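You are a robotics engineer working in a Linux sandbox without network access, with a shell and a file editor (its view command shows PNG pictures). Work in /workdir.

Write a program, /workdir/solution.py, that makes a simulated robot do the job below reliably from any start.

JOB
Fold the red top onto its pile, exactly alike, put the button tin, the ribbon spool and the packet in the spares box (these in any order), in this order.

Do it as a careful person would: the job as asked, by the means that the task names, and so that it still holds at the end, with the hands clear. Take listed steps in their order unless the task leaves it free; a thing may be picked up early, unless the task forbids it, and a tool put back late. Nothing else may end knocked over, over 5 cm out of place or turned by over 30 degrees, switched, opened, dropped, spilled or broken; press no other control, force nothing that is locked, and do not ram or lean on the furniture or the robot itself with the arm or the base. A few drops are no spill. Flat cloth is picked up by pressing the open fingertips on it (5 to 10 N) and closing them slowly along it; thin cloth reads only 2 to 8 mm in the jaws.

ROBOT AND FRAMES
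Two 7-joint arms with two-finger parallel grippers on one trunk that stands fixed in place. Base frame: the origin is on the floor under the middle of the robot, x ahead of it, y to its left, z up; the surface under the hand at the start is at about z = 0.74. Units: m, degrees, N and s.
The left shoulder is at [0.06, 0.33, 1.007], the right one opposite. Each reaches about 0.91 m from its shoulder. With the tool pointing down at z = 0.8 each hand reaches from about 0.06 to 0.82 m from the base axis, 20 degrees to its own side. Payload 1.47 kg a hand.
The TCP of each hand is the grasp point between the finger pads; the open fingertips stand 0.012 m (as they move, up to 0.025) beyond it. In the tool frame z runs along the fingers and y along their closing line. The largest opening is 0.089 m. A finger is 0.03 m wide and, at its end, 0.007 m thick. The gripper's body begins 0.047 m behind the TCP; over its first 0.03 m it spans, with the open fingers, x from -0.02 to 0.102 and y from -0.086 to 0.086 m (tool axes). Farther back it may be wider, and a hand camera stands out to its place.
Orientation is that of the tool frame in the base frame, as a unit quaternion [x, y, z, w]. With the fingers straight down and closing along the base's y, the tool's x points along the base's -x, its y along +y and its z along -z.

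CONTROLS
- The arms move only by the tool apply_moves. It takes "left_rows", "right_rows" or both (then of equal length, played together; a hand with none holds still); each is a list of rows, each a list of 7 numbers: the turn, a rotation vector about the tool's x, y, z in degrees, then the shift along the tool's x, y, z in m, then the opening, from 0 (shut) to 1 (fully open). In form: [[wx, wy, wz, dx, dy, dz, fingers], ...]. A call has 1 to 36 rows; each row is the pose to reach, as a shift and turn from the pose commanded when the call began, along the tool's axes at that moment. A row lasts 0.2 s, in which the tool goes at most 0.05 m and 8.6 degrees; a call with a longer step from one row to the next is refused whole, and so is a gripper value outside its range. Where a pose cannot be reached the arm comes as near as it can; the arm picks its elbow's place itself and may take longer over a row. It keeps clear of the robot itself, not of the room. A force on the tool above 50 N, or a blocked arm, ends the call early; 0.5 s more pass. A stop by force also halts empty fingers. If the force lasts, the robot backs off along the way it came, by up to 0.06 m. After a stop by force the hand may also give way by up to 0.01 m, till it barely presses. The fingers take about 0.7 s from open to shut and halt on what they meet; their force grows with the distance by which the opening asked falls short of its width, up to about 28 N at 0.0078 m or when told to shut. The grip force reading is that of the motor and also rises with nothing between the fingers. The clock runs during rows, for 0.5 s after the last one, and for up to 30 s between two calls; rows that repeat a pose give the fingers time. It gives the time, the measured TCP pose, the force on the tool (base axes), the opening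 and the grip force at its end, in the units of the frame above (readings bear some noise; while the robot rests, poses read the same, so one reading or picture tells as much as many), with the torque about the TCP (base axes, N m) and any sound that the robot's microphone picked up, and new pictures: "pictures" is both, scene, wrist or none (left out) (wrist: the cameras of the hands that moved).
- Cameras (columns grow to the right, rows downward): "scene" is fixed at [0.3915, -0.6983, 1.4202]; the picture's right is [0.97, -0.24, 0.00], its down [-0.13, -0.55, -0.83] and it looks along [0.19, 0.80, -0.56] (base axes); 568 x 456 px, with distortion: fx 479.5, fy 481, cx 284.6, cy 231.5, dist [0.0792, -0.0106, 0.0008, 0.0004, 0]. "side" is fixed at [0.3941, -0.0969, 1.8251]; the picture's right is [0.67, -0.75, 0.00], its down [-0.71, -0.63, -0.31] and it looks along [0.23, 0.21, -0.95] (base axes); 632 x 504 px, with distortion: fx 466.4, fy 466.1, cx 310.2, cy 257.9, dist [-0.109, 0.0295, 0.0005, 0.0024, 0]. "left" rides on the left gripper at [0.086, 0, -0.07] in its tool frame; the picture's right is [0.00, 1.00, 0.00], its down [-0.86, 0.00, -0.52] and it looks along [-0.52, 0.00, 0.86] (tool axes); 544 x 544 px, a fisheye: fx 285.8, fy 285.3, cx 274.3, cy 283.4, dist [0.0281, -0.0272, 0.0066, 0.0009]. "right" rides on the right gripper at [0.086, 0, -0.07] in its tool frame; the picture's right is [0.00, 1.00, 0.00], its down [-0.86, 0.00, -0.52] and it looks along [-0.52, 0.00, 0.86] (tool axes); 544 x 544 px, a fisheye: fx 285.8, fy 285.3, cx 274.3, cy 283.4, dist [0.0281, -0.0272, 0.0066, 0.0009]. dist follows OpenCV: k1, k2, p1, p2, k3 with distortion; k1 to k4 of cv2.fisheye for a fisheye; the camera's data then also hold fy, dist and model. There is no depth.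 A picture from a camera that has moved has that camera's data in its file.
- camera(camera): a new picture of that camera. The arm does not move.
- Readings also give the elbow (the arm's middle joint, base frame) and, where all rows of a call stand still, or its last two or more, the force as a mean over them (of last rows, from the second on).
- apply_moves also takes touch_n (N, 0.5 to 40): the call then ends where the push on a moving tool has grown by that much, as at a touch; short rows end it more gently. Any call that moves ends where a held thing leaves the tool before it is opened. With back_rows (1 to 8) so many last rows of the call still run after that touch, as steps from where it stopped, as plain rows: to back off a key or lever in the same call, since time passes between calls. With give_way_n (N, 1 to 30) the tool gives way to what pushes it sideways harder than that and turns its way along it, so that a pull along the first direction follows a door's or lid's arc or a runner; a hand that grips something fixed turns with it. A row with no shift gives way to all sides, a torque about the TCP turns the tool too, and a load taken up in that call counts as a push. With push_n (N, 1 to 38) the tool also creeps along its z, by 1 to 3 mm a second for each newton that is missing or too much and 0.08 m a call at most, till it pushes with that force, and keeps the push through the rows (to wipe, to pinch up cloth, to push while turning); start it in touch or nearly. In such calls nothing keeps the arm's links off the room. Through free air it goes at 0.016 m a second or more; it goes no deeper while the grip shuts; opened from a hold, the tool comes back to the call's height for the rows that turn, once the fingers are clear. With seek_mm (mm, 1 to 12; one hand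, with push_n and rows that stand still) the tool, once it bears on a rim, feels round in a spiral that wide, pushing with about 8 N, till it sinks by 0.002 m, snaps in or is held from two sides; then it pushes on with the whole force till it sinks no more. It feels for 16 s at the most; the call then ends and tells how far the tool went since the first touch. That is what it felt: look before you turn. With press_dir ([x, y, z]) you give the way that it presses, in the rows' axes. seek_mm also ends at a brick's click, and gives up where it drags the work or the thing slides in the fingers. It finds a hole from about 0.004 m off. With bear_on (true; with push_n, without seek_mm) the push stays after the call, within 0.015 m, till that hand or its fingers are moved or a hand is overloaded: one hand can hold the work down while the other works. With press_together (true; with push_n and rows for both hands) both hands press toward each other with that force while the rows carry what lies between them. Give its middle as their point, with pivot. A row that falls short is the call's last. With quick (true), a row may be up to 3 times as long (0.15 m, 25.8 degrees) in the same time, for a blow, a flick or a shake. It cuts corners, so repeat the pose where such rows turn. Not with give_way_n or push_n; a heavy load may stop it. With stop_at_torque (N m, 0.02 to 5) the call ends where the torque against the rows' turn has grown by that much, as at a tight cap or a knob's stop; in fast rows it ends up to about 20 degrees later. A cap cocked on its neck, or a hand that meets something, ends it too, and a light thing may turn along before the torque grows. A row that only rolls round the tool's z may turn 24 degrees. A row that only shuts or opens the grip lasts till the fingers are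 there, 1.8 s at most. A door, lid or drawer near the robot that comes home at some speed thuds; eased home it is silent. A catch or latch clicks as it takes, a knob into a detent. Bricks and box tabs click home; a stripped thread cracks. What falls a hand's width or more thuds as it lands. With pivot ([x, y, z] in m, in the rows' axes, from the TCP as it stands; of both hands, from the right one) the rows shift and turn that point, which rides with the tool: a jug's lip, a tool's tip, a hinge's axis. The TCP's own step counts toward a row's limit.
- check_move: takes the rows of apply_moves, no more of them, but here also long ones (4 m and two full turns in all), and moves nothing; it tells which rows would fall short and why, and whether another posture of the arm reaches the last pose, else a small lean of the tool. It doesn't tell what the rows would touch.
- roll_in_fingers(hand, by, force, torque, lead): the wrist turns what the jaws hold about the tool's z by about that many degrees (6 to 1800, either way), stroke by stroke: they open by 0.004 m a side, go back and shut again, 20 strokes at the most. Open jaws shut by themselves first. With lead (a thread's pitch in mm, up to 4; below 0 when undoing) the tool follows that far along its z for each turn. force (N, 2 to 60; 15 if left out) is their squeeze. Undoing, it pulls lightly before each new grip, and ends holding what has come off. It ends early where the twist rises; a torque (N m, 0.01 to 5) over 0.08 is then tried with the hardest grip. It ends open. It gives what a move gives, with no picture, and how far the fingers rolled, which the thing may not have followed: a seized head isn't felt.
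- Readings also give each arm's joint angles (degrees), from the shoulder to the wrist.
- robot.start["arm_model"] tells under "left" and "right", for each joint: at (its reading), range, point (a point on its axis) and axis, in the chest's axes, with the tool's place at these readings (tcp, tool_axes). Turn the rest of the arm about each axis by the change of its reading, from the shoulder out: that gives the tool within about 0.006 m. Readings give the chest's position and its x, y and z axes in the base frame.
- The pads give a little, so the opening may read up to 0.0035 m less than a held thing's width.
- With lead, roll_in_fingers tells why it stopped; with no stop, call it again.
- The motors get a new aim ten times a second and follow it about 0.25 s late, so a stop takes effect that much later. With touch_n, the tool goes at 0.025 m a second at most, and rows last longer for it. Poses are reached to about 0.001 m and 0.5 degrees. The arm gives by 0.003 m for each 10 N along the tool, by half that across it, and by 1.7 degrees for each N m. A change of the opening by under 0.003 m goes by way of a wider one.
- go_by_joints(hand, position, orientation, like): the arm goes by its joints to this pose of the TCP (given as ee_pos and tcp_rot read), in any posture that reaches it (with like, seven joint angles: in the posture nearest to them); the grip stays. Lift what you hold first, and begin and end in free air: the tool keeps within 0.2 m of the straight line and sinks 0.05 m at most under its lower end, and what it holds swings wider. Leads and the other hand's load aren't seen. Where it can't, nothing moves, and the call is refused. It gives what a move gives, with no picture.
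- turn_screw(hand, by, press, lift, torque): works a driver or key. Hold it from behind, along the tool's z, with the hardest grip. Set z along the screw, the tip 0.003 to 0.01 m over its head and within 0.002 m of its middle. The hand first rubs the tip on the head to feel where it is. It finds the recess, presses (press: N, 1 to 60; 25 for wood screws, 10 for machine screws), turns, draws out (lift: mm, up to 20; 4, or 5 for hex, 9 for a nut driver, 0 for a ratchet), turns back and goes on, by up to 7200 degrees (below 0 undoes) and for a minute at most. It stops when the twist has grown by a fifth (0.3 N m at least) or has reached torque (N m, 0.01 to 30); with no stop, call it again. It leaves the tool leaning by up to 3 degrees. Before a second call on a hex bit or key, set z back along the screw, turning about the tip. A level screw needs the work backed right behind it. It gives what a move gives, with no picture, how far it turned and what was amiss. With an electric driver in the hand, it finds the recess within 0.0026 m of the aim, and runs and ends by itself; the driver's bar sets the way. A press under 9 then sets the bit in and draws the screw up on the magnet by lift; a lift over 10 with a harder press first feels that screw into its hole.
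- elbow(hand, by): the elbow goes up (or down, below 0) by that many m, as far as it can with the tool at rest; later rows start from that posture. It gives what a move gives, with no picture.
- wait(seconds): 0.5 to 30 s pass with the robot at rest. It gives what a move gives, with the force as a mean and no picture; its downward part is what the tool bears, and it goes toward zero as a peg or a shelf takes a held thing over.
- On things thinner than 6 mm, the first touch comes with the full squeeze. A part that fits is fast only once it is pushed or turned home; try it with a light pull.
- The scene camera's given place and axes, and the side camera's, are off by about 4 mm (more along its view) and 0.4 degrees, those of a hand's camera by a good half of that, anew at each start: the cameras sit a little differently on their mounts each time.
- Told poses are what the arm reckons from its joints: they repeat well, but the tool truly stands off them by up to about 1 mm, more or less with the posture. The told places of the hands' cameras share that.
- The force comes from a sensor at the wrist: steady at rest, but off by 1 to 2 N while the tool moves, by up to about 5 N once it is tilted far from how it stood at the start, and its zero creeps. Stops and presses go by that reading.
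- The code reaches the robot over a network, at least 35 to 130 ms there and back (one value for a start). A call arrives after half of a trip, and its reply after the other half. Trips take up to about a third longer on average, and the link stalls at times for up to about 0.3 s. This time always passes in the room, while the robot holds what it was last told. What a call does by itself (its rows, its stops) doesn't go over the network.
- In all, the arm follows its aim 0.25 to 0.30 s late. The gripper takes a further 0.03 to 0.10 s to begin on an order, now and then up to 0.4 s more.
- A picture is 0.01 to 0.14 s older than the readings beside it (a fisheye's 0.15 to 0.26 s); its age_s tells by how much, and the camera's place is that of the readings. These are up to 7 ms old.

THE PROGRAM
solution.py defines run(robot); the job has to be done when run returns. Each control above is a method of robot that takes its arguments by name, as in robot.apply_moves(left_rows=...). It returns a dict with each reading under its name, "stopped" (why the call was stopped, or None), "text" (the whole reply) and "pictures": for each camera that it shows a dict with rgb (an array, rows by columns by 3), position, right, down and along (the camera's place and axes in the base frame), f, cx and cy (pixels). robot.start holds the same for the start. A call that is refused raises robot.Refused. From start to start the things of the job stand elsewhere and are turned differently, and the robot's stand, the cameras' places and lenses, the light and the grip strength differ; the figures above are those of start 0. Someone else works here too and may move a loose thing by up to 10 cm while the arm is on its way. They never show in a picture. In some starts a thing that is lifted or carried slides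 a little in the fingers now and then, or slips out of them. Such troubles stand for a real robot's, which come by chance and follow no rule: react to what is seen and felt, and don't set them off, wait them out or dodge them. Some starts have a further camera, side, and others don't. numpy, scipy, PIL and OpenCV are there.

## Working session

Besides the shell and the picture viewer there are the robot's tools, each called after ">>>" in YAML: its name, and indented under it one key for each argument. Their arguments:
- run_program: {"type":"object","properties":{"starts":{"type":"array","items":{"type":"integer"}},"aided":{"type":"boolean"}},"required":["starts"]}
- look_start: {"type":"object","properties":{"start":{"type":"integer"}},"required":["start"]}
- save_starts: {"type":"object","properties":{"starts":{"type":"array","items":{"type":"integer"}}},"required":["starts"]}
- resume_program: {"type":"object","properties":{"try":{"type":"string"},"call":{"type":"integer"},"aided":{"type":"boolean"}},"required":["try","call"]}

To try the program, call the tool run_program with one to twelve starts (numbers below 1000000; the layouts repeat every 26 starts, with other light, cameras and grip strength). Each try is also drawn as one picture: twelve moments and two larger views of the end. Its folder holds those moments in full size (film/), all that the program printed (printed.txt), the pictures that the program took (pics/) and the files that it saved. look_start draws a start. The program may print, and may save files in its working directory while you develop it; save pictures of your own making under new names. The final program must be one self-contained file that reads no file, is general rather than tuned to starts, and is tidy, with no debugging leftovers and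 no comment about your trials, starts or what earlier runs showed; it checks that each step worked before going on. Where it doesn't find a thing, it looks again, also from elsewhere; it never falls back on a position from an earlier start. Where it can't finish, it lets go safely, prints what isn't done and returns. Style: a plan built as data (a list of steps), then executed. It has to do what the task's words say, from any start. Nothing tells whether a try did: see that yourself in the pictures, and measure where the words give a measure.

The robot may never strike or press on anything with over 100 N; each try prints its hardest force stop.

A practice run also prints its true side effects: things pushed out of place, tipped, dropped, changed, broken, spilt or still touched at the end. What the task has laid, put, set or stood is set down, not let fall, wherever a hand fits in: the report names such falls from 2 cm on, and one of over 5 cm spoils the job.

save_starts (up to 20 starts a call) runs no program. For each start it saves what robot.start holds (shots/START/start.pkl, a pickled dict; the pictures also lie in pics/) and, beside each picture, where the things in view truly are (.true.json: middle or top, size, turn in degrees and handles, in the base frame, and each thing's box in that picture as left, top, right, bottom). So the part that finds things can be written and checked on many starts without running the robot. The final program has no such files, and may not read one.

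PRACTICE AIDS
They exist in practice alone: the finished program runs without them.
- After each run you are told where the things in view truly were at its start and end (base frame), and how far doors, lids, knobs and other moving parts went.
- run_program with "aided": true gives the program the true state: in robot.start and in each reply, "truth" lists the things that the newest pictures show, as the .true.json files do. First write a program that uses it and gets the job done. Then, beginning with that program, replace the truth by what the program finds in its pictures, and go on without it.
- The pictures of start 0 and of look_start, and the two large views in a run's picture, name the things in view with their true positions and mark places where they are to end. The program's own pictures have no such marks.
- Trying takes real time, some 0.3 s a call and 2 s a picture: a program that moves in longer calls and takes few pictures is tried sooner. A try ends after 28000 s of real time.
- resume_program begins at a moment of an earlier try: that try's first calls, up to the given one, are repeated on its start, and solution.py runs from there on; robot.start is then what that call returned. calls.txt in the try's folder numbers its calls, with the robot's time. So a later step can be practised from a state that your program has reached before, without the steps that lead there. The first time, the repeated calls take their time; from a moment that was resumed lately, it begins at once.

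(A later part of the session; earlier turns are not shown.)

>>> run_program:
  starts: [28,29,30,31,32,34,36,37,38,40,41,45]
  aided: true

```text
start 28: the program ran to its end; ended at 223 s after 108 calls; force stops 0; side effects: none; picture: runs/023_start28/film.png
truly, at the start (base frame, m): red top middle [0.399, 0.162, 0.772], its own corners (two of the hem, then the upper outer ends) [[0.384, 0.084, 0.741], [0.393, 0.156, 0.741], [0.506, 0.186, 0.741], [0.311, 0.128, 0.741]], the middle of its top edge [0.441, 0.238, 0.745], 20% lying open; button tin middle [0.512, -0.096, 0.756], turned 56.0 degrees; spares box top [0.61, -0.34, 0.753], turned -90.0 degrees; ribbon spool middle [0.675, -0.186, 0.761], turned -38.0 degrees; packet middle [0.596, -0.166, 0.759], turned -106.0 degrees; folded red top middle [0.353, -0.352, 0.801], turned -92.0 degrees; folded red top middle [0.359, -0.347, 0.78], turned -90.0 degrees; folded red top middle [0.353, -0.356, 0.759], turned -93.0 degrees; order board middle [0.353, -0.351, 0.744], turned -92.0 degrees
truly, at the end (base frame, m): red top middle [0.329, -0.358, 0.827], its own corners (two of the hem, then the upper outer ends) [[0.43, -0.312, 0.813], [0.398, -0.415, 0.814], [0.353, -0.312, 0.846], [0.374, -0.416, 0.832]], the middle of its top edge [0.437, -0.37, 0.813], 25% lying open; button tin middle [0.464, -0.159, 0.75], turned 55.0 degrees; spares box top [0.61, -0.34, 0.753], turned -90.0 degrees; ribbon spool middle [0.675, -0.186, 0.761], turned -38.0 degrees; packet middle [0.596, -0.166, 0.759], turned -106.0 degrees; folded red top middle [0.353, -0.352, 0.801], turned -92.0 degrees; folded red top middle [0.359, -0.347, 0.78], turned -90.0 degrees; folded red top middle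 [0.353, -0.356, 0.759], turned -93.0 degrees; order board middle [0.353, -0.351, 0.744], turned -92.0 degrees; spares box middle [0.61, -0.34, 0.766], turned -90.0 degrees; spares board middle [0.61, -0.26, 0.744], turned -90.0 degrees

start 29: the program ran to its end; ended at 219 s after 108 calls; force stops 0; side effects: none; picture: runs/023_start29/film.png
truly, at the start (base frame, m): red top middle [0.403, 0.052, 0.772], its own corners (two of the hem, then the upper outer ends) [[0.409, -0.027, 0.741], [0.399, 0.045, 0.741], [0.5, 0.103, 0.741], [0.327, -0.005, 0.741]], the middle of its top edge [0.423, 0.136, 0.745], 21% lying open; button tin middle [0.667, -0.219, 0.759], turned -37.0 degrees; spares box top [0.61, -0.34, 0.753], turned -90.0 degrees; ribbon spool middle [0.515, -0.117, 0.758], turned 86.0 degrees; packet middle [0.58, -0.212, 0.759], turned -164.0 degrees; folded red top middle [0.368, -0.356, 0.801], turned -90.0 degrees; folded red top middle [0.375, -0.351, 0.78], turned -89.0 degrees; folded red top middle [0.368, -0.359, 0.759], turned -92.0 degrees; order board middle [0.368, -0.356, 0.744], turned -90.0 degrees
truly, at the end (base frame, m): red top middle [0.356, -0.356, 0.826], its own corners (two of the hem, then the upper outer ends) [[0.453, -0.32, 0.822], [0.414, -0.393, 0.817], [0.384, -0.312, 0.835], [0.383, -0.403, 0.834]], the middle of its top edge [0.475, -0.359, 0.813], 27% lying open; button tin middle [0.667, -0.219, 0.759], turned -37.0 degrees; spares box top [0.61, -0.34, 0.753], turned -90.0 degrees; ribbon spool middle [0.468, -0.168, 0.752], turned 87.0 degrees; packet middle [0.58, -0.212, 0.759], turned -164.0 degrees; folded red top middle [0.368, -0.356, 0.801], turned -90.0 degrees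; folded red top middle [0.375, -0.351, 0.78], turned -89.0 degrees; folded red top middle [0.368, -0.359, 0.759], turned -92.0 degrees; order board middle [0.368, -0.356, 0.744], turned -90.0 degrees; spares box middle [0.61, -0.34, 0.766], turned -90.0 degrees; spares board middle [0.61, -0.26, 0.744], turned -90.0 degrees

start 30: the program ran to its end; ended at 220 s after 103 calls; force stops 0; side effects: none; picture: runs/023_start30/film.png
truly, at the start (base frame, m): red top middle [0.48, -0.005, 0.772], its own corners (two of the hem, then the upper outer ends) [[0.484, -0.084, 0.741], [0.476, -0.012, 0.741], [0.578, 0.044, 0.741], [0.403, -0.06, 0.741]], the middle of its top edge [0.502, 0.079, 0.745], 21% lying open; button tin middle [0.6, -0.132, 0.75], turned -13.0 degrees; spares box top [0.655, -0.413, 0.753], turned 175.0 degrees; ribbon spool middle [0.701, -0.123, 0.752], turned -156.0 degrees; packet middle [0.667, -0.253, 0.759], turned 128.0 degrees; folded red top middle [0.365, -0.411, 0.801], turned -88.0 degrees; folded red top middle [0.373, -0.404, 0.78], turned -87.0 degrees; folded red top middle [0.367, -0.412, 0.759], turned -90.0 degrees; order board middle [0.365, -0.41, 0.744], turned -88.0 degrees; spares board middle [0.61, -0.36, 0.744], turned -90.0 degrees; spares box middle [0.655, -0.413, 0.766], turned 175.0 degrees
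truly, at the end (base frame, m): red top middle [0.35, -0.41, 0.827], its own corners (two of the hem, then the upper outer ends) [[0.442, -0.352, 0.822], [0.426, -0.468, 0.82], [0.374, -0.367, 0.843], [0.383, -0.439, 0.832]], the middle of its top edge [0.465, -0.409, 0.813], 28% lying open; button tin middle [0.765, -0.199, 0.75], turned -14.0 degrees; spares box top [0.655, -0.413, 0.753], turned 175.0 degrees; ribbon spool middle [0.701, -0.123, 0.752], turned -156.0 degrees; packet middle [0.667, -0.253, 0.759], turned 128.0 degrees; folded red top middle [0.365, -0.411, 0.801], turned -88.0 degrees; folded red top middle [0.373, -0.404, 0.78], turned -87.0 degrees; folded red top middle [0.367, -0.412, 0.759], turned -90.0 degrees; order board middle [0.365, -0.41, 0.744], turned -88.0 degrees; spares board middle [0.61, -0.36, 0.744], turned -90.0 degrees; spares box middle [0.655, -0.413, 0.766], turned 175.0 degrees

start 31: the program ran to its end; ended at 196 s after 91 calls; force stops 0; side effects: none; picture: runs/023_start31/film.png
truly, at the start (base frame, m): red top middle [0.401, 0.075, 0.772], its own corners (two of the hem, then the upper outer ends) [[0.414, -0.003, 0.741], [0.398, 0.068, 0.741], [0.495, 0.134, 0.741], [0.33, 0.013, 0.741]], the middle of its top edge [0.416, 0.161, 0.745], 21% lying open; button tin middle [0.549, -0.124, 0.758], turned -154.0 degrees; spares box top [0.628, -0.364, 0.753], turned -84.0 degrees; ribbon spool middle [0.599, -0.239, 0.761], turned -65.0 degrees; packet middle [0.743, -0.17, 0.75], turned 86.0 degrees; folded red top middle [0.351, -0.345, 0.801], turned -91.0 degrees; folded red top middle [0.357, -0.34, 0.78], turned -90.0 degrees; folded red top middle [0.351, -0.348, 0.759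], turned -93.0 degrees; order board middle [0.351, -0.344, 0.744], turned -91.0 degrees; spares board middle [0.621, -0.285, 0.744], turned -84.0 degrees; spares box middle [0.628, -0.364, 0.766], turned -84.0 degrees
truly, at the end (base frame, m): red top middle [0.335, -0.348, 0.826], its own corners (two of the hem, then the upper outer ends) [[0.449, -0.266, 0.809], [0.411, -0.395, 0.817], [0.355, -0.3, 0.833], [0.345, -0.4, 0.836]], the middle of its top edge [0.443, -0.36, 0.813], 27% lying open; button tin middle [0.549, -0.124, 0.758], turned -154.0 degrees; spares box top [0.628, -0.364, 0.753], turned -84.0 degrees; ribbon spool middle [0.599, -0.239, 0.761], turned -65.0 degrees; packet middle [0.743, -0.17, 0.75], turned 86.0 degrees; folded red top middle [0.351, -0.345, 0.801], turned -91.0 degrees; folded red top middle [0.357, -0.34, 0.78], turned -90.0 degrees; folded red top middle [0.351, -0.348, 0.759], turned -93.0 degrees; order board middle [0.351, -0.344, 0.744], turned -91.0 degrees; spares box middle [0.628, -0.364, 0.766], turned -84.0 degrees; spares board middle [0.621, -0.285, 0.744], turned -84.0 degrees

start 32: the program ran to its end; ended at 195 s after 94 calls; force stops 0; side effects: none; picture: runs/023_start32/film.png
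truly, at the start (base frame, m): red top middle [0.425, 0.044, 0.772], its own corners (two of the hem, then the upper outer ends) [[0.419, -0.035, 0.741], [0.421, 0.038, 0.741], [0.529, 0.08, 0.741], [0.342, 0.0, 0.741]], the middle of its top edge [0.458, 0.124, 0.745], 21% lying open; button tin middle [0.618, -0.281, 0.759], turned 31.0 degrees; spares box top [0.661, -0.4, 0.753], turned 88.0 degrees; ribbon spool middle [0.723, -0.142, 0.752], turned 128.0 degrees; packet middle [0.76, -0.267, 0.75], turned 53.0 degrees; folded red top middle [0.356, -0.426, 0.801], turned -89.0 degrees; folded red top middle [0.364, -0.419, 0.78], turned -88.0 degrees; folded red top middle [0.356, -0.428, 0.759], turned -90.0 degrees; order board middle [0.355, -0.425, 0.744], turned -89.0 degrees
truly, at the end (base frame, m): red top middle [0.346, -0.42, 0.828], its own corners (two of the hem, then the upper outer ends) [[0.39, -0.384, 0.813], [0.408, -0.448, 0.816], [0.356, -0.401, 0.844], [0.401, -0.412, 0.812]], the middle of its top edge [0.47, -0.422, 0.812], 28% lying open; button tin middle [0.618, -0.281, 0.759], turned 31.0 degrees; spares box top [0.661, -0.4, 0.753], turned 88.0 degrees; ribbon spool middle [0.723, -0.142, 0.752], turned 128.0 degrees; packet middle [0.76, -0.267, 0.75], turned 53.0 degrees; folded red top middle [0.355, -0.426, 0.801], turned -89.0 degrees; folded red top middle [0.363, -0.419, 0.78], turned -88.0 degrees; folded red top middle [0.356, -0.428, 0.759], turned -90.0 degrees; order board middle [0.355, -0.425, 0.744], turned -89.0 degrees; spares board middle [0.61, -0.36, 0.744], turned -90.0 degrees

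start 34: the program ran to its end; ended at 301 s after 146 calls; force stops 0; side effects: none; picture: runs/023_start34/film.png
truly, at the start (base frame, m): red top middle [0.408, 0.176, 0.772], its own corners (two of the hem, then the upper outer ends) [[0.421, 0.098, 0.741], [0.405, 0.169, 0.741], [0.501, 0.236, 0.741], [0.338, 0.113, 0.741]], the middle of its top edge [0.422, 0.262, 0.745], 20% lying open; button tin middle [0.746, -0.072, 0.75], turned 136.0 degrees; spares box top [0.61, -0.24, 0.753], turned -90.0 degrees; ribbon spool middle [0.602, 0.018, 0.757], turned -97.0 degrees; packet middle [0.739, 0.139, 0.75], turned -41.0 degrees; folded red top middle [0.36, -0.203, 0.801], turned -89.0 degrees
truly, at the end (base frame, m): red top middle [0.339, -0.198, 0.827], its own corners (two of the hem, then the upper outer ends) [[0.407, -0.153, 0.813], [0.406, -0.279, 0.814], [0.375, -0.162, 0.842], [0.378, -0.237, 0.824]], the middle of its top edge [0.463, -0.202, 0.813], 28% lying open; button tin middle [0.765, -0.167, 0.75], turned 137.0 degrees; spares box top [0.61, -0.24, 0.753], turned -90.0 degrees; ribbon spool middle [0.635, -0.111, 0.761], turned -97.0 degrees; packet middle [0.768, -0.262, 0.75], turned -42.0 degrees; folded red top middle [0.36, -0.203, 0.801], turned -89.0 degrees; folded red top middle [0.368, -0.197, 0.78], turned -88.0 degrees; folded red top middle [0.36, -0.205, 0.759], turned -91.0 degrees; order board middle [0.36, -0.202, 0.744], turned -89.0 degrees; spares box middle [0.61, -0.24, 0.766], turned -90.0 degrees; spares board middle [0.61, -0.16, 0.744], turned -90.0 degrees

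start 36: the program ran to its end; ended at 163 s after 79 calls; force stops 0; side effects: none; picture: runs/023_start36/film.png
truly, at the start (base frame, m): red top middle [0.393, 0.054, 0.772], its own corners (two of the hem, then the upper outer ends) [[0.41, -0.023, 0.741], [0.391, 0.047, 0.741], [0.483, 0.119, 0.741], [0.326, -0.012, 0.741]], the middle of its top edge [0.402, 0.141, 0.745], 21% lying open; button tin middle [0.755, -0.261, 0.75], turned 8.0 degrees; spares box top [0.604, -0.26, 0.753], turned 179.0 degrees; ribbon spool middle [0.753, -0.165, 0.752], turned -160.0 degrees; packet middle [0.58, -0.105, 0.759], turned -120.0 degrees; folded red top middle [0.357, -0.333, 0.801], turned -95.0 degrees; folded red top middle [0.363, -0.331, 0.78], turned -94.0 degrees; folded red top middle [0.356, -0.339, 0.759], turned -97.0 degrees; order board middle [0.357, -0.332, 0.744], turned -95.0 degrees
truly, at the end (base frame, m): red top middle [0.458, 0.213, 0.75], its own corners (two of the hem, then the upper outer ends) [[0.634, 0.327, 0.755], [0.646, 0.123, 0.778], [0.388, 0.242, 0.747], [0.334, 0.19, 0.762]], the middle of its top edge [0.268, 0.247, 0.742], 52% lying open; button tin middle [0.755, -0.261, 0.75], turned 8.0 degrees; spares box top [0.604, -0.26, 0.753], turned 179.0 degrees; ribbon spool middle [0.753, -0.165, 0.752], turned -160.0 degrees; packet middle [0.471, -0.131, 0.75], turned -120.0 degrees; folded red top middle [0.357, -0.333, 0.801], turned -95.0 degrees; folded red top middle [0.363, -0.331, 0.78], turned -94.0 degrees; folded red top middle [0.356, -0.339, 0.759], turned -97.0 degrees; order board middle [0.357, -0.332, 0.744], turned -95.0 degrees; spares box middle [0.604, -0.26, 0.766], turned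 179.0 degrees; spares board middle [0.613, -0.255, 0.744], turned -89.0 degrees

start 37: the program ran to its end; ended at 267 s after 124 calls; force stops 0; side effects: none; picture: runs/023_start37/film.png
truly, at the start (base frame, m): red top middle [0.49, 0.163, 0.772], its own corners (two of the hem, then the upper outer ends) [[0.486, 0.084, 0.741], [0.486, 0.157, 0.741], [0.594, 0.201, 0.741], [0.407, 0.117, 0.741]], the middle of its top edge [0.522, 0.244, 0.745], 20% lying open; button tin middle [0.698, -0.075, 0.757], turned -163.0 degrees; spares box top [0.74, -0.318, 0.753], turned -84.0 degrees; ribbon spool middle [0.752, -0.17, 0.761], turned 153.0 degrees; packet middle [0.625, -0.097, 0.757], turned 168.0 degrees
truly, at the end (base frame, m): red top middle [0.452, -0.298, 0.826], its own corners (two of the hem, then the upper outer ends) [[0.562, -0.228, 0.822], [0.521, -0.382, 0.813], [0.451, -0.274, 0.832], [0.484, -0.333, 0.836]], the middle of its top edge [0.566, -0.291, 0.813], 28% lying open; button tin middle [0.697, -0.214, 0.759], turned -162.0 degrees; spares box top [0.741, -0.318, 0.753], turned -85.0 degrees; ribbon spool middle [0.754, -0.17, 0.761], turned 153.0 degrees; packet middle [0.48, -0.107, 0.75], turned 168.0 degrees; folded red top middle [0.468, -0.305, 0.801], turned -89.0 degrees; folded red top middle [0.475, -0.298, 0.78], turned -88.0 degrees; folded red top middle [0.468, -0.306, 0.759], turned -90.0 degrees; order board middle [0.467, -0.304, 0.744], turned -89.0 degrees; spares box middle [0.741, -0.318, 0.766], turned -85.0 degrees; spares board middle [0.734, -0.239, 0.744], turned -85.0 degrees

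start 38: the program ran to its end; ended at 187 s after 88 calls; force stops 0; side effects: none; picture: runs/023_start38/film.png
truly, at the start (base frame, m): red top middle [0.397, -0.05, 0.772], its own corners (two of the hem, then the upper outer ends) [[0.397, -0.13, 0.741], [0.393, -0.057, 0.741], [0.498, -0.007, 0.741], [0.317, -0.101, 0.741]], the middle of its top edge [0.424, 0.032, 0.745], 20% lying open; button tin middle [0.62, -0.125, 0.75], turned 67.0 degrees; spares box top [0.615, -0.456, 0.753], turned -98.0 degrees; ribbon spool middle [0.713, -0.136, 0.752], turned 157.0 degrees; packet middle [0.663, -0.331, 0.759], turned -99.0 degrees; folded red top middle [0.354, -0.428, 0.801], turned -91.0 degrees; folded red top middle [0.361, -0.423, 0.78], turned -90.0 degrees; folded red top middle [0.354, -0.431, 0.759], turned -92.0 degrees; order board middle [0.354, -0.427, 0.744], turned -91.0 degrees
truly, at the end (base frame, m): red top middle [0.573, 0.138, 0.749], its own corners (two of the hem, then the upper outer ends) [[0.743, 0.268, 0.757], [0.763, 0.076, 0.769], [0.459, 0.181, 0.76], [0.46, 0.076, 0.761]], the middle of its top edge [0.383, 0.133, 0.742], 48% lying open; button tin middle [0.496, -0.224, 0.75], turned 66.0 degrees; spares box top [0.615, -0.456, 0.753], turned -98.0 degrees; ribbon spool middle [0.713, -0.136, 0.752], turned 157.0 degrees; packet middle [0.663, -0.331, 0.759], turned -99.0 degrees; folded red top middle [0.354, -0.428, 0.801], turned -91.0 degrees; folded red top middle [0.361, -0.423, 0.78], turned -90.0 degrees; folded red top middle [0.354, -0.431, 0.759], turned -92.0 degrees; order board middle [0.354, -0.427, 0.744], turned -91.0 degrees; spares board middle [0.626, -0.376, 0.744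], turned -98.0 degrees; spares box middle [0.615, -0.456, 0.766], turned -98.0 degrees

start 40: the program ran to its end; ended at 169 s after 81 calls; force stops 0; side effects: none; picture: runs/023_start40/film.png
truly, at the start (base frame, m): red top middle [0.418, 0.098, 0.772], its own corners (two of the hem, then the upper outer ends) [[0.413, 0.019, 0.741], [0.414, 0.092, 0.741], [0.522, 0.135, 0.741], [0.335, 0.053, 0.741]], the middle of its top edge [0.45, 0.179, 0.745], 21% lying open; button tin middle [0.569, -0.209, 0.759], turned 163.0 degrees; spares box top [0.631, -0.403, 0.753], turned -89.0 degrees; ribbon spool middle [0.597, -0.077, 0.752], turned 104.0 degrees; packet middle [0.759, -0.215, 0.75], turned 28.0 degrees; folded red top middle [0.36, -0.397, 0.801], turned -85.0 degrees; folded red top middle [0.367, -0.387, 0.78], turned -84.0 degrees; folded red top middle [0.362, -0.395, 0.759], turned -86.0 degrees; order board middle [0.36, -0.396, 0.744], turned -85.0 degrees; spares board middle [0.629, -0.323, 0.744], turned -89.0 degrees; spares box middle [0.631, -0.403, 0.766], turned -89.0 degrees
truly, at the end (base frame, m): red top middle [0.523, 0.117, 0.752], its own corners (two of the hem, then the upper outer ends) [[0.65, 0.207, 0.757], [0.667, -0.024, 0.754], [0.446, 0.179, 0.768], [0.396, 0.003, 0.748]], the middle of its top edge [0.365, 0.213, 0.742], 44% lying open; button tin middle [0.569, -0.209, 0.759], turned 163.0 degrees; spares box top [0.631, -0.403, 0.753], turned -89.0 degrees; ribbon spool middle [0.475, -0.162, 0.752], turned 104.0 degrees; packet middle [0.759, -0.215, 0.75], turned 28.0 degrees; folded red top middle [0.36, -0.397, 0.801], turned -85.0 degrees; folded red top middle [0.367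, -0.387, 0.78], turned -84.0 degrees; folded red top middle [0.362, -0.395, 0.759], turned -86.0 degrees; order board middle [0.36, -0.396, 0.744], turned -85.0 degrees; spares board middle [0.629, -0.323, 0.744], turned -89.0 degrees; spares box middle [0.631, -0.403, 0.766], turned -89.0 degrees

start 41: the program ran to its end; ended at 188 s after 88 calls; force stops 0; side effects: none; picture: runs/023_start41/film.png
truly, at the start (base frame, m): red top middle [0.424, -0.046, 0.772], its own corners (two of the hem, then the upper outer ends) [[0.436, -0.124, 0.741], [0.421, -0.053, 0.741], [0.518, 0.012, 0.741], [0.353, -0.107, 0.741]], the middle of its top edge [0.439, 0.039, 0.745], 21% lying open; button tin middle [0.762, -0.271, 0.755], turned 85.0 degrees; spares box top [0.66, -0.44, 0.753], turned -90.0 degrees; ribbon spool middle [0.731, -0.153, 0.752], turned 163.0 degrees; packet middle [0.612, -0.211, 0.759], turned 99.0 degrees; folded red top middle [0.407, -0.38, 0.801], turned -96.0 degrees; folded red top middle [0.413, -0.379, 0.78], turned -95.0 degrees; folded red top middle [0.407, -0.387, 0.759], turned -97.0 degrees; order board middle [0.407, -0.379, 0.744], turned -96.0 degrees
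truly, at the end (base frame, m): red top middle [0.396, -0.38, 0.825], its own corners (two of the hem, then the upper outer ends) [[0.496, -0.336, 0.816], [0.492, -0.428, 0.816], [0.411, -0.347, 0.826], [0.411, -0.425, 0.832]], the middle of its top edge [0.502, -0.398, 0.813], 27% lying open; button tin middle [0.762, -0.271, 0.755], turned 85.0 degrees; spares box top [0.66, -0.44, 0.753], turned -90.0 degrees; ribbon spool middle [0.731, -0.153, 0.752], turned 163.0 degrees; packet middle [0.612, -0.211, 0.759], turned 99.0 degrees; folded red top middle [0.407, -0.38, 0.801], turned -96.0 degrees; folded red top middle [0.413, -0.379, 0.78], turned -95.0 degrees; folded red top middle [0.407, -0.386, 0.759], turned -97.0 degrees; order board middle [0.407, -0.379, 0.744], turned -96.0 degrees; spares box middle [0.66, -0.44, 0.766], turned -90.0 degrees; spares board middle [0.66, -0.36, 0.744], turned -90.0 degrees

start 45: the program ran to its end; ended at 195 s after 92 calls; force stops 0; side effects: none; picture: runs/023_start45/film.png
truly, at the start (base frame, m): red top middle [0.398, 0.151, 0.772], its own corners (two of the hem, then the upper outer ends) [[0.375, 0.075, 0.741], [0.392, 0.146, 0.741], [0.508, 0.164, 0.741], [0.307, 0.126, 0.741]], the middle of its top edge [0.448, 0.222, 0.745], 20% lying open; button tin middle [0.665, -0.097, 0.759], turned -19.0 degrees; spares box top [0.612, -0.332, 0.753], turned -91.0 degrees; ribbon spool middle [0.763, -0.2, 0.752], turned -177.0 degrees; packet middle [0.648, -0.211, 0.759], turned -152.0 degrees; folded red top middle [0.366, -0.332, 0.801], turned -87.0 degrees; folded red top middle [0.373, -0.324, 0.78], turned -86.0 degrees; folded red top middle [0.368, -0.333, 0.759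], turned -89.0 degrees
truly, at the end (base frame, m): red top middle [0.352, -0.337, 0.827], its own corners (two of the hem, then the upper outer ends) [[0.44, -0.274, 0.818], [0.426, -0.367, 0.815], [0.37, -0.3, 0.839], [0.386, -0.346, 0.833]], the middle of its top edge [0.477, -0.338, 0.813], 29% lying open; button tin middle [0.665, -0.097, 0.759], turned -19.0 degrees; spares box top [0.612, -0.332, 0.753], turned -91.0 degrees; ribbon spool middle [0.763, -0.2, 0.752], turned -177.0 degrees; packet middle [0.648, -0.211, 0.759], turned -152.0 degrees; folded red top middle [0.365, -0.332, 0.801], turned -87.0 degrees; folded red top middle [0.373, -0.324, 0.78], turned -86.0 degrees; folded red top middle [0.368, -0.333, 0.759], turned -89.0 degrees; order board middle [0.365, -0.331, 0.744], turned -88.0 degrees; spares box middle [0.612, -0.332, 0.766], turned -91.0 degrees; spares board middle [0.613, -0.252, 0.744], turned -91.0 degrees
```

```bash
cd /workdir/dev; python dig.py 023 | cut -c1-700; W=225 python show.py 023 0,1,2,3,4,-2,-1,E 28,29,30,31,32,34;  W=225 O=b python show.py 023 0,1,2,3,4,-2,-1,E 36,37,38,40,41,45
```

```text
28 | a-16 c1 R77,72,71,98,134 L175,217,156,154,156 | a-15 c-3 R81,76,78,106,140 L82,77,77,103,145 | a-13 c0 R80,78,77,73,61 L84,77,78,120,149 | a-13 c0 R80,79,82,94,96 L83,77,82,81,66 | pk 0.195 0.201 0.009 0.172 w7.6 w8.8 hang -28,-185
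29 | a-14 c0 R84,81,79,102,134 L174,231,151,151,152 | a-13 c3 R83,82,81,106,134 L85,81,81,100,135 | a-11 c4 R83,83,80,70,65 L86,81,82,106,135 | a-13 c2 R84,82,83,81,88 L85,82,84,80,61 | pk 0.194 0.205 0.008 0.184 w7.2 w8.0 hang -12,-193
30 | a-5 c0 R82,80,78,81,82 L186,223,155,155,158 | a-6 c-10 R90,87,84,87,85 L90,86,85,103,139 | a-16 c-4 R90,90,88,78,65 L91,88,91,96,92 | pk 0.188 0.206 -0.003 0.197 w8.1 w8.5 hang -2,-186
31 | a-23 c0 R86,84,79,123,139 L173,237,157,155,155 | a-21 c3 R85,86,83,132,143 L88,85,86,90,90 | a-18 c3 R85,86,85,77,58 L87,85,86,88,88 | pk 0.196 0.22 0.008 0.182 w7.5 w9.6 hang -21,-183
32 | a-4 c0 R83,86,86,136,133 L132,196,146,143,146 | a-9 c-15 R93,90,85,119,124 L96,85,91,118,133 | a-7 c-12 R93,91,86,69,48 L97,85,90,113,136 | a-10 c-15 R94,91,86,80,67 L97,86,90,87,74 | pk 0.181 0.216 -0.012 0.185 w9.1 w8.7 hang 1,-204
34 !!    TEXT left joints allow a turn about the tool's z of: [190.0, -200.0] stopped in row 11 (left hand): the held thing left the tool; the commanded pos !!    MOVE TROUBLE stopped in row 11 (left hand): the held thing left the tool; the commanded pose is now the measured one ('left', [0.568, -0.143, 0.802 !! TROUBLE stopped in row 11 (left hand): the held thing left the tool; the commanded pose is now the measured one | a-16 c1 R85,85,83,135,103 L179,225,145,147,145 | a-18 c-2 R87,85,81,128,96 L89,83,85,107,128 | a-14 c-1 R87,86,83,69,52 L89,84,86,113,133 | a-18 c-3 R87,86,83,81,82 L89,85,83,79,73 | pk 0.196 0.204 0.001 0.179 w8.4 w7.6 hang -10,-199
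36 | a-14 c0 R85,83,81,87,134 L207,228,167,170,167 | a-14 c1 R89,89,84,86,128 L89,88,85,119,148 | a-11 c6 R90,89,82,71,75 L91,88,83,122,146 !! <run_path>.Trouble: the fingers caught too little cloth
37 | a-19 c0 R89,91,88,137,152 L177,232,152,154,151 | a-19 c1 R86,88,84,131,144 L89,86,85,102,144 | a-15 c0 R87,87,85,77,71 L88,86,87,121,143 | a-19 c-2 R87,86,88,86,85 L87,87,86,86,75 | pk 0.194 0.211 0.004 0.188 w7.6 w8.0 hang -9,-195
38 | a-7 c0 R81,76,71,114,104 L190,229,156,154,159 | a-5 c1 R84,81,80,129,107 L85,82,81,96,120 | a0 c0 R83,81,78,66,94 L87,81,78,96,132 !! <run_path>.Trouble: the fingers caught too little cloth
40 | a-15 c-45 R2,2,0,63,1 L236,306,227,221,226 | a-15 c-53 R65,111,32,69,3 L92,85,90,150,113 !! <run_path>.Trouble: the fingers caught too little cloth
41 | a-4 c1 R88,85,86,109,149 L165,230,151,151,150 | a-3 c-1 R90,87,90,114,155 L90,88,89,92,94 | a1 c2 R89,88,88,80,69 L90,88,88,94,98 | pk 0.186 0.206 0.002 0.19 w8.4 w8.8 hang -14,-182
45 | a-14 c0 R81,79,80,82,129 L199,222,156,157,158 | a-15 c-5 R88,84,84,82,131 L87,84,83,115,124 | a-12 c-6 R88,85,82,70,62 L88,84,82,113,134 | a-17 c-3 R88,86,88,84,78 L87,88,86,88,81 | pk 0.193 0.204 0.005 0.193 w8.0 w9.2 hang -12,-201
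```

View /workdir/dev/a.png

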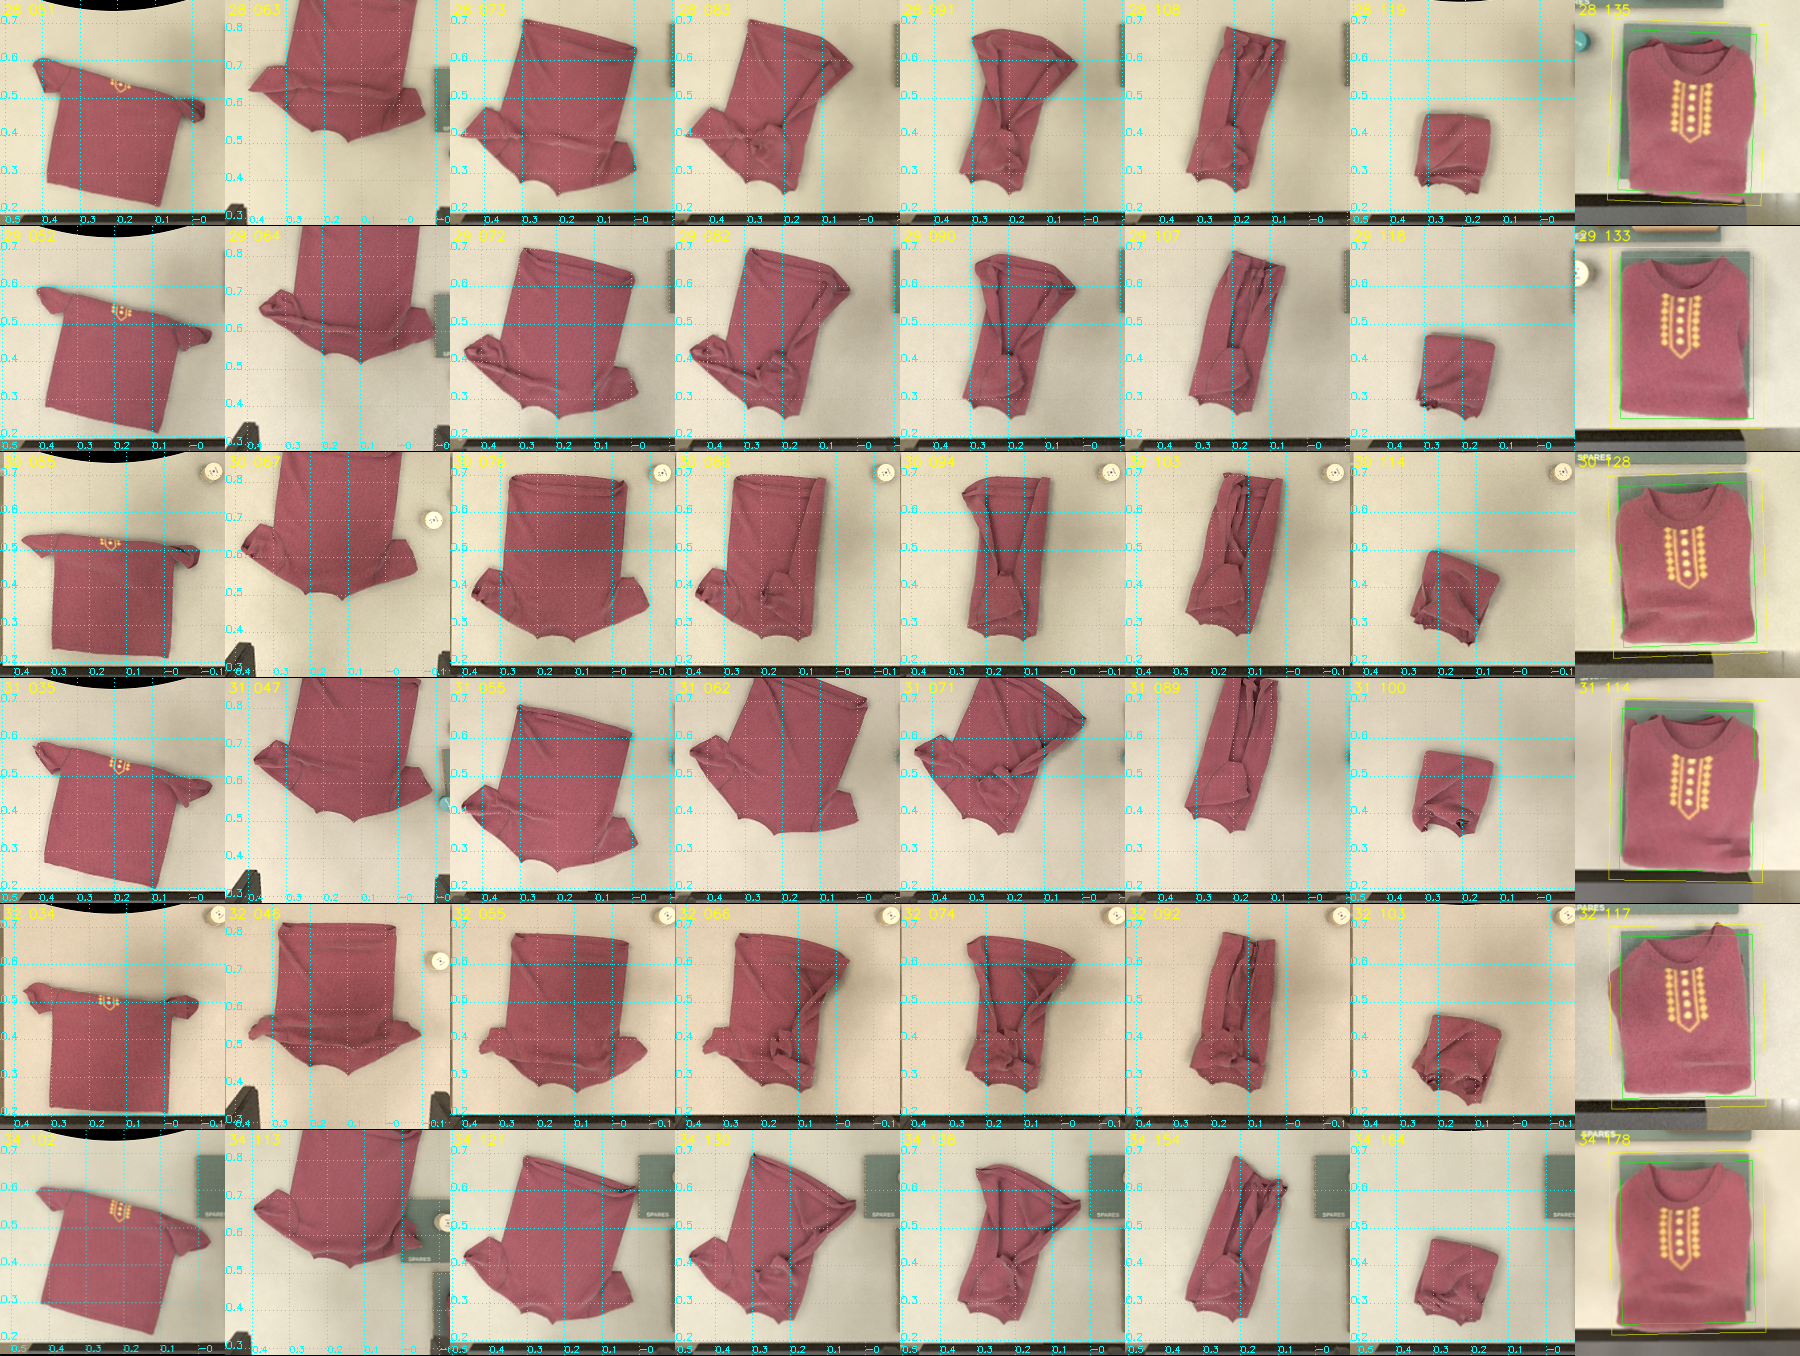

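View /workdir/dev/b.png

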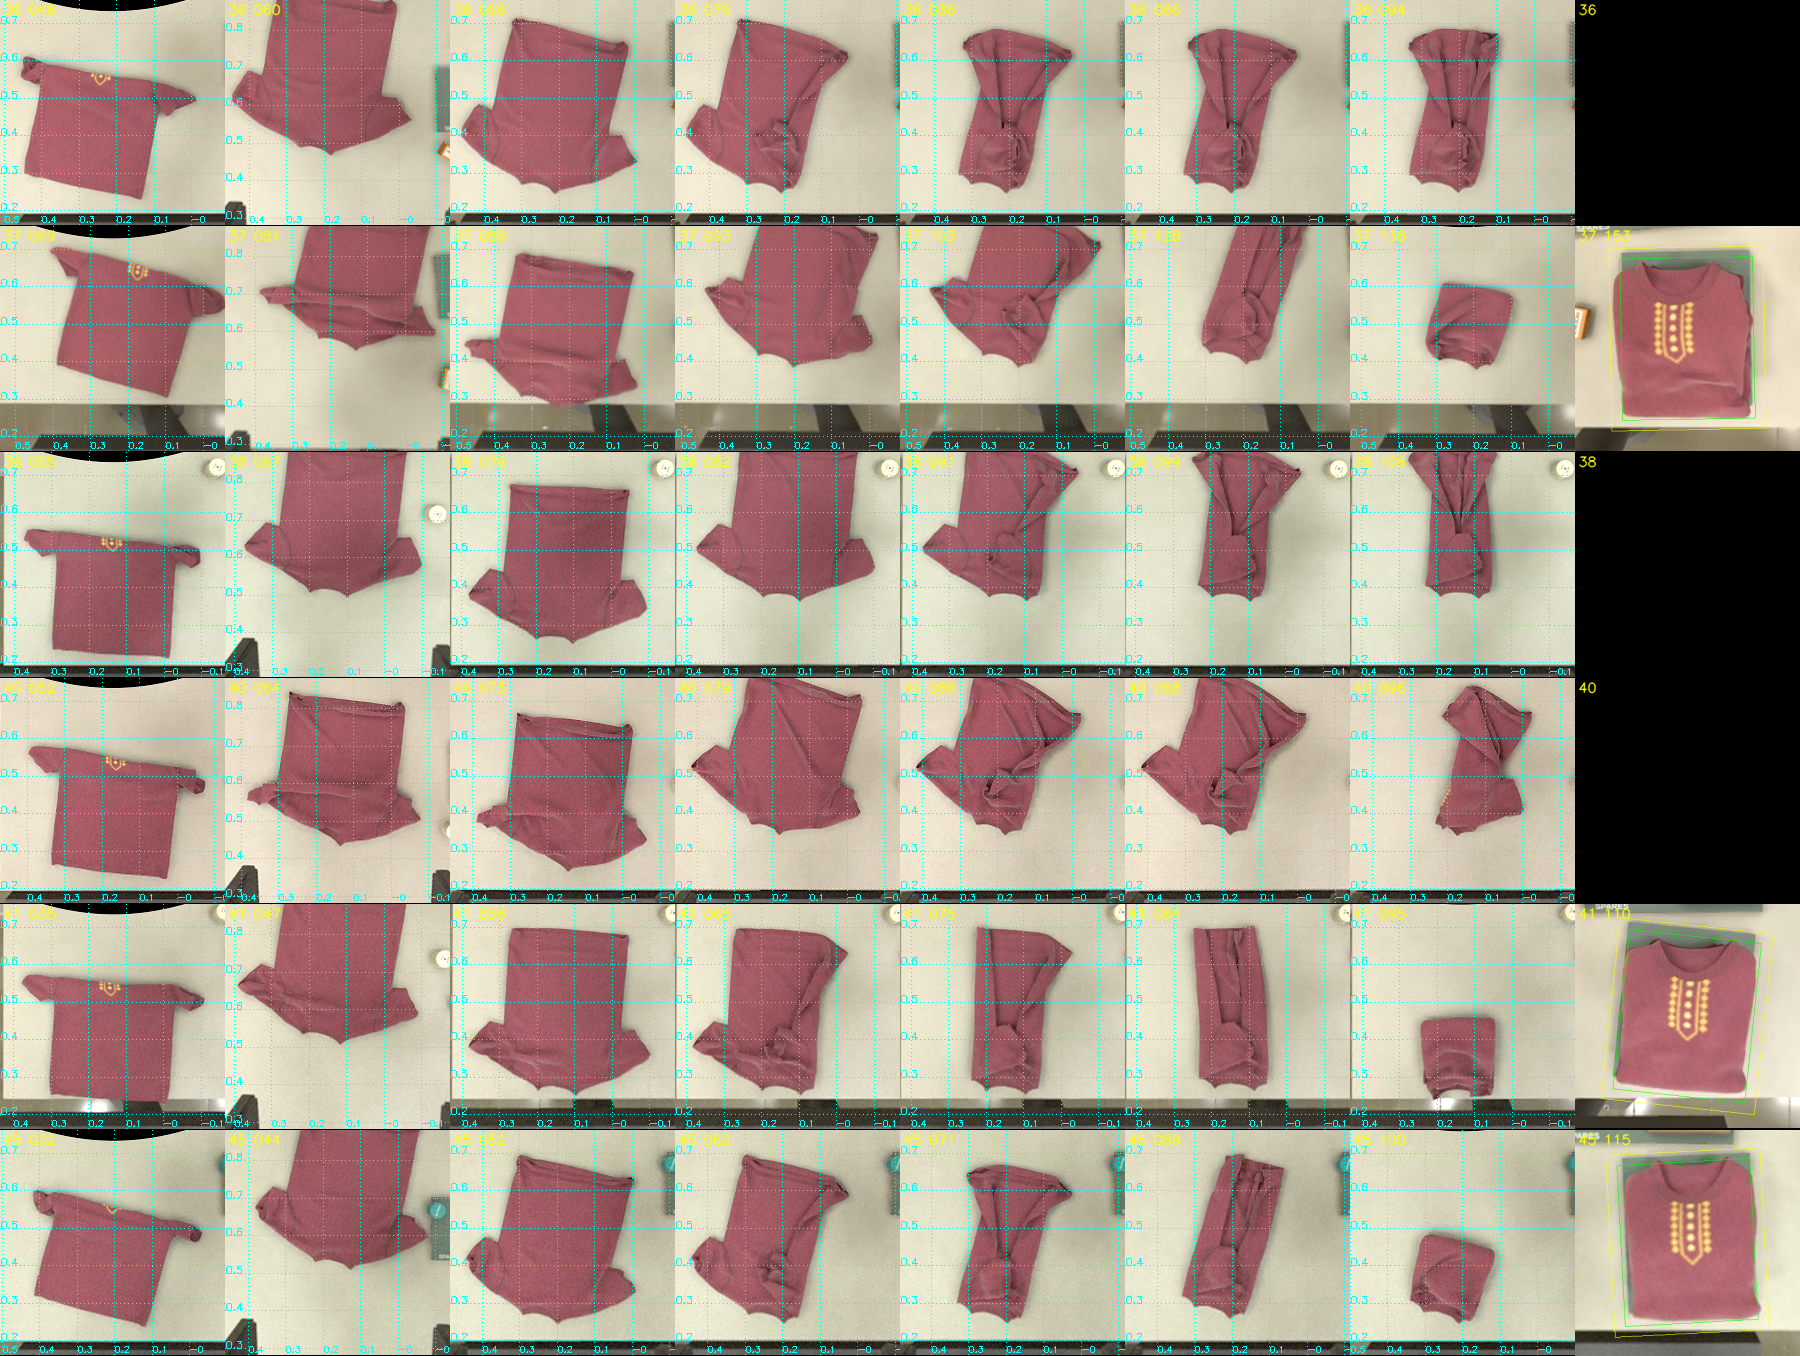

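```bash
cd /workdir/dev; cat crop.py mont.py; for s in 28 29 30 31 32 34 36 37 38 40 41 45; do echo $s $(grep -E "^\[(taut|spread|page|turned)" ../runs/023_start$s/log.txt | sed -E 's/[0-9]+\/[0-9]+ //; s/[lr]:\[[^]]*\] y[0-9-]+ l\[[^]]*\] Fz[0-9-]+ //g; s/ j[0-9-]+//g; s/\[turned\] \[[^]]*\]/T/' | cut -c1-64) $(grep -E "^\[(shut|release)" ../runs/023_start$s/log.txt | sed -n 3,4p | grep -oE "Fz[0-9-]+ w[0-9.]+"); done; grep shut ../runs/023_start3[68]/log.txt | cut -c1-130 | awk 'NR==6||NR==12'; grep -B3 -A12 "TEXT" ../runs/023_start34/log.txt | cut -c1-220
```

```text
from geo import *; from mont import mont
def crop(f,P,half=0.3):
    p=load(f); c=project(p,np.array(P)); d=np.linalg.norm(p['position']-P); r=int(p['f']*half/d)
    im=cv2.getRectSubPix(p['rgb'],(2*r,int(1.6*r)),tuple(map(float,c)))[...,::-1]
    return np.ascontiguousarray((255*np.clip(im/np.percentile(im,90)*0.85,0,1)**0.8).astype(np.uint8))
import sys,cv2,numpy as np
def mont(files,out,cols=4,w=480,labels=None):
    ims=[]
    for i,f in enumerate(files):
        im=cv2.imread(f) if isinstance(f,str) else f
        if im is None: im=np.zeros((100,100,3),np.uint8)
        s=w/im.shape[1]; im=cv2.resize(im,None,fx=s,fy=s,interpolation=cv2.INTER_AREA if s<1 else cv2.INTER_CUBIC)
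        lab=labels[i] if labels else (f[-28:] if isinstance(f,str) else str(i))
        cv2.putText(im,lab,(3,14),0,0.45,(0,255,255),1,cv2.LINE_AA)
        ims.append(im)
    h=max(i.shape[0] for i in ims); w=max(i.shape[1] for i in ims)
    rows=(len(ims)+cols-1)//cols
    M=np.zeros((rows*h,cols*w,3),np.uint8)
    for i,im in enumerate(ims): M[i//cols*h:i//cols*h+im.shape[0],i%cols*w:i%cols*w+im.shape[1]]=im
    cv2.imwrite(out,M)
if __name__=='__main__':
    mont(sys.argv[4:],sys.argv[1],int(sys.argv[2]),int(sys.argv[3]))
28 [taut] w3.2 w2.8 0.23 0.6 3.8 scene [spread] [0.548, 0.18] 168.954 0.311 0.158 [page] 0.28 0.6 T -10.221 0.427 0.01 0.014 0.144 0.239 0.232 T -14.637 0.437 0.006 0.017 0.147 0.235 0.235 Fz6 w2.8 Fz6 w2.8 Fz4 w2.8 Fz4 w2.8
29 [taut] w3.2 w3.5 0.236 1.0 3.8 scene [spread] [0.546, 0.167] 167.588 0.311 0.156 [page] 0.279 0.598 T -7.065 0.423 0.007 0.011 0.147 0.236 0.235 T -13.907 0.427 0.003 0.013 0.151 0.237 0.235 Fz13 w4.5 Fz7 w3.2 Fz2 w4.0 Fz5 w3.2
30 [taut] w3.0 w3.3 0.236 1.6 6.1 scene [spread] [0.533, 0.131] 177.788 0.312 0.158 [page] 0.279 0.599 T -7.397 0.435 0.001 0.011 0.156 0.236 0.234 T -4.354 0.442 0.002 0.011 0.154 0.238 0.233 Fz14 w4.1 Fz6 w3.0 Fz4 w3.7 Fz5 w3.0
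31 [taut] w3.2 w2.9 0.236 0.0 3.3 scene [spread] [0.543, 0.174] 167.613 0.317 0.159 [page] 0.286 0.612 T -10.894 0.411 -0.001 0.013 0.154 0.239 0.242 T -14.406 0.413 -0.003 0.014 0.156 0.237 0.24 T -21.955 0.428 0.003 0.013 0.15 0.243 0.239 Fz6 w4.1 Fz6 w4.1 Fz4 w3.5 Fz5 w4.1
32 [taut] w3.4 w2.7 0.218 1.4 4.3 scene [spread] [0.519, 0.137] 177.758 0.311 0.156 [page] 0.278 0.505 T -2.364 0.401 0.011 0.012 0.142 0.24 0.214 T -5.233 0.416 0.0 0.013 0.152 0.226 0.216 Fz7 w4.6 Fz7 w4.2 Fz6 w3.4 Fz4 w4.2
34 [taut] w4.0 w3.6 0.242 0.9 4.9 scene [spread] [0.563, 0.191] 165.143 0.321 0.156 [page] 0.29 0.606 T -11.171 0.404 0.01 0.009 0.143 0.224 0.231 T -16.399 0.412 0.004 0.01 0.149 0.232 0.231 Fz5 w3.6 Fz7 w3.6 Fz4 w2.8 Fz5 w3.2
36 [taut] w3.1 w2.4 0.218 0.1 4.4 scene [spread] [0.566, 0.231] 168.629 0.31 0.158 [page] 0.278 0.561 T -11.072 0.428 -0.018 0.009 0.178 0.232 0.242 T -13.895 0.43 -0.014 0.012 0.171 0.233 0.233 Fz8 w2.9 Fz5 w3.6 Fz7 w2.9 Fz6 w3.1
37 [taut] w3.2 w3.2 0.242 0.5 4.2 scene [spread] [0.653, 0.16] 164.377 0.318 0.159 [page] 0.286 0.508 T -14.17 0.37 0.008 0.009 0.146 0.244 0.232 T -12.113 0.391 0.017 0.01 0.14 0.245 0.222 T -19.624 0.416 -0.009 0.012 0.161 0.224 0.238 Fz7 w4.4 Fz8 w2.8 Fz3 w3.6 Fz5 w2.8
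38 [taut] w3.1 w2.8 0.23 1.5 5.5 scene [spread] [0.533, 0.123] 176.411 0.311 0.157 [page] 0.279 0.598 T -7.005 0.406 0.005 0.012 0.149 0.235 0.235 T -5.536 0.414 0.003 0.011 0.151 0.234 0.238 T -6.107 0.41 0.005 0.012 0.147 0.236 0.237 Fz7 w4.0 Fz6 w3.1 Fz4 w3.7 Fz9 w3.1
40 [taut] w3.2 w3.2 0.23 0.8 3.6 scene [spread] [0.551, 0.148] 173.55 0.311 0.155 [page] 0.278 0.497 T -7.835 0.386 0.023 0.007 0.131 0.254 0.207 T -7.073 0.401 0.019 0.006 0.134 0.243 0.208 T -16.045 0.412 0.006 0.007 0.141 0.232 0.231 Fz7 w3.5 Fz7 w3.2 Fz3 w3.5 Fz5 w3.2
41 [taut] w3.6 w2.8 0.236 0.2 3.9 scene [spread] [0.551, 0.126] 176.209 0.313 0.159 [page] 0.281 0.587 T -9.773 0.429 0.003 0.011 0.156 0.242 0.239 T -4.66 0.434 0.0 0.013 0.155 0.239 0.24 Fz10 w3.6 Fz7 w3.2 Fz5 w3.6 Fz5 w3.2
45 [taut] w3.2 w2.7 0.218 2 6.1 scene [spread] [0.556, 0.191] 164.687 0.289 0.156 [page] 0.257 0.582 T -12.225 0.404 -0.004 0.01 0.158 0.228 0.231 T -13.751 0.413 -0.003 0.011 0.157 0.227 0.227 Fz8 w3.6 Fz7 w3.6 Fz3 w3.2 Fz5 w3.6
../runs/023_start36/log.txt:[shut] 160/1015 l:[0.601,0.308,0.743] y169 l[0,0] Fz5 w1.9 j9
../runs/023_start38/log.txt:[shut] 182/1120 l:[0.707,0.242,0.743] y180 l[0,0] Fz5 w0.0 j15
[over] 76/136 l:[0.738,0.139,0.85] y144 l[4,-1] Fz-0 w60.8 j6 packet [0.004, -0.002]
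    cket 1.01 [ 3 -3]a-1
[gripped] 84/147 l:[0.741,0.136,0.746] y138 l[4,-1] Fz0 w34.4 j6 0.74
   TEXT left joints allow a turn about the tool's z of: [190.0, -200.0] stopped in row 11 (left hand): the held thing left the tool; the commanded pose is now the measured one [29.5, 47.6, 7.8, 72.3, -8.6, 56.7, -3.2] [1
   MOVE TROUBLE stopped in row 11 (left hand): the held thing left the tool; the commanded pose is now the measured one ('left', [0.568, -0.143, 0.802, 138.0, 3.85, -1.087, nan], [0.623, -0.053, 0.799, 137.653, 3.906, -1
TROUBLE stopped in row 11 (left hand): the held thing left the tool; the commanded pose is now the measured one
[find] 92/166
     tin 0.91 [3 3] | pool 0.50 [1 5] | cket 1.02 [2 2]a5 |  box 0.85 [3 3]a0
[over] 99/180 r:[0.695,0.069,0.85] y144 l[12,7] Fz-0 w61.2 j4 packet [0.001, -0.003]
    cket 1.13 [2 0]a-1
[gripped] 106/191 r:[0.694,0.065,0.752] y138 l[12,7] Fz0 w36.4 j2 0.742
[carried] 110/199 r:[0.768,-0.263,0.806] y138 l[12,7] Fz-0 w36.4 j5
[down] 115/209 r:[0.77,-0.262,0.753] y138 l[12,7] Fz1 w36.4 j4 0.743
[find] 122/224
     tin 0.90 [3 3] | pool 0.51 [1 5] | cket 1.08 [1 4]a6 |  box 0.85 [3 3]a0
[shut] 134/301 l:[0.344,0.128,0.748] y171 l[20,-3] Fz4 w4.0 j84 r:[0.48,0.232,0.749] y124 l[-11,17] Fz6 w3.6 j17
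```

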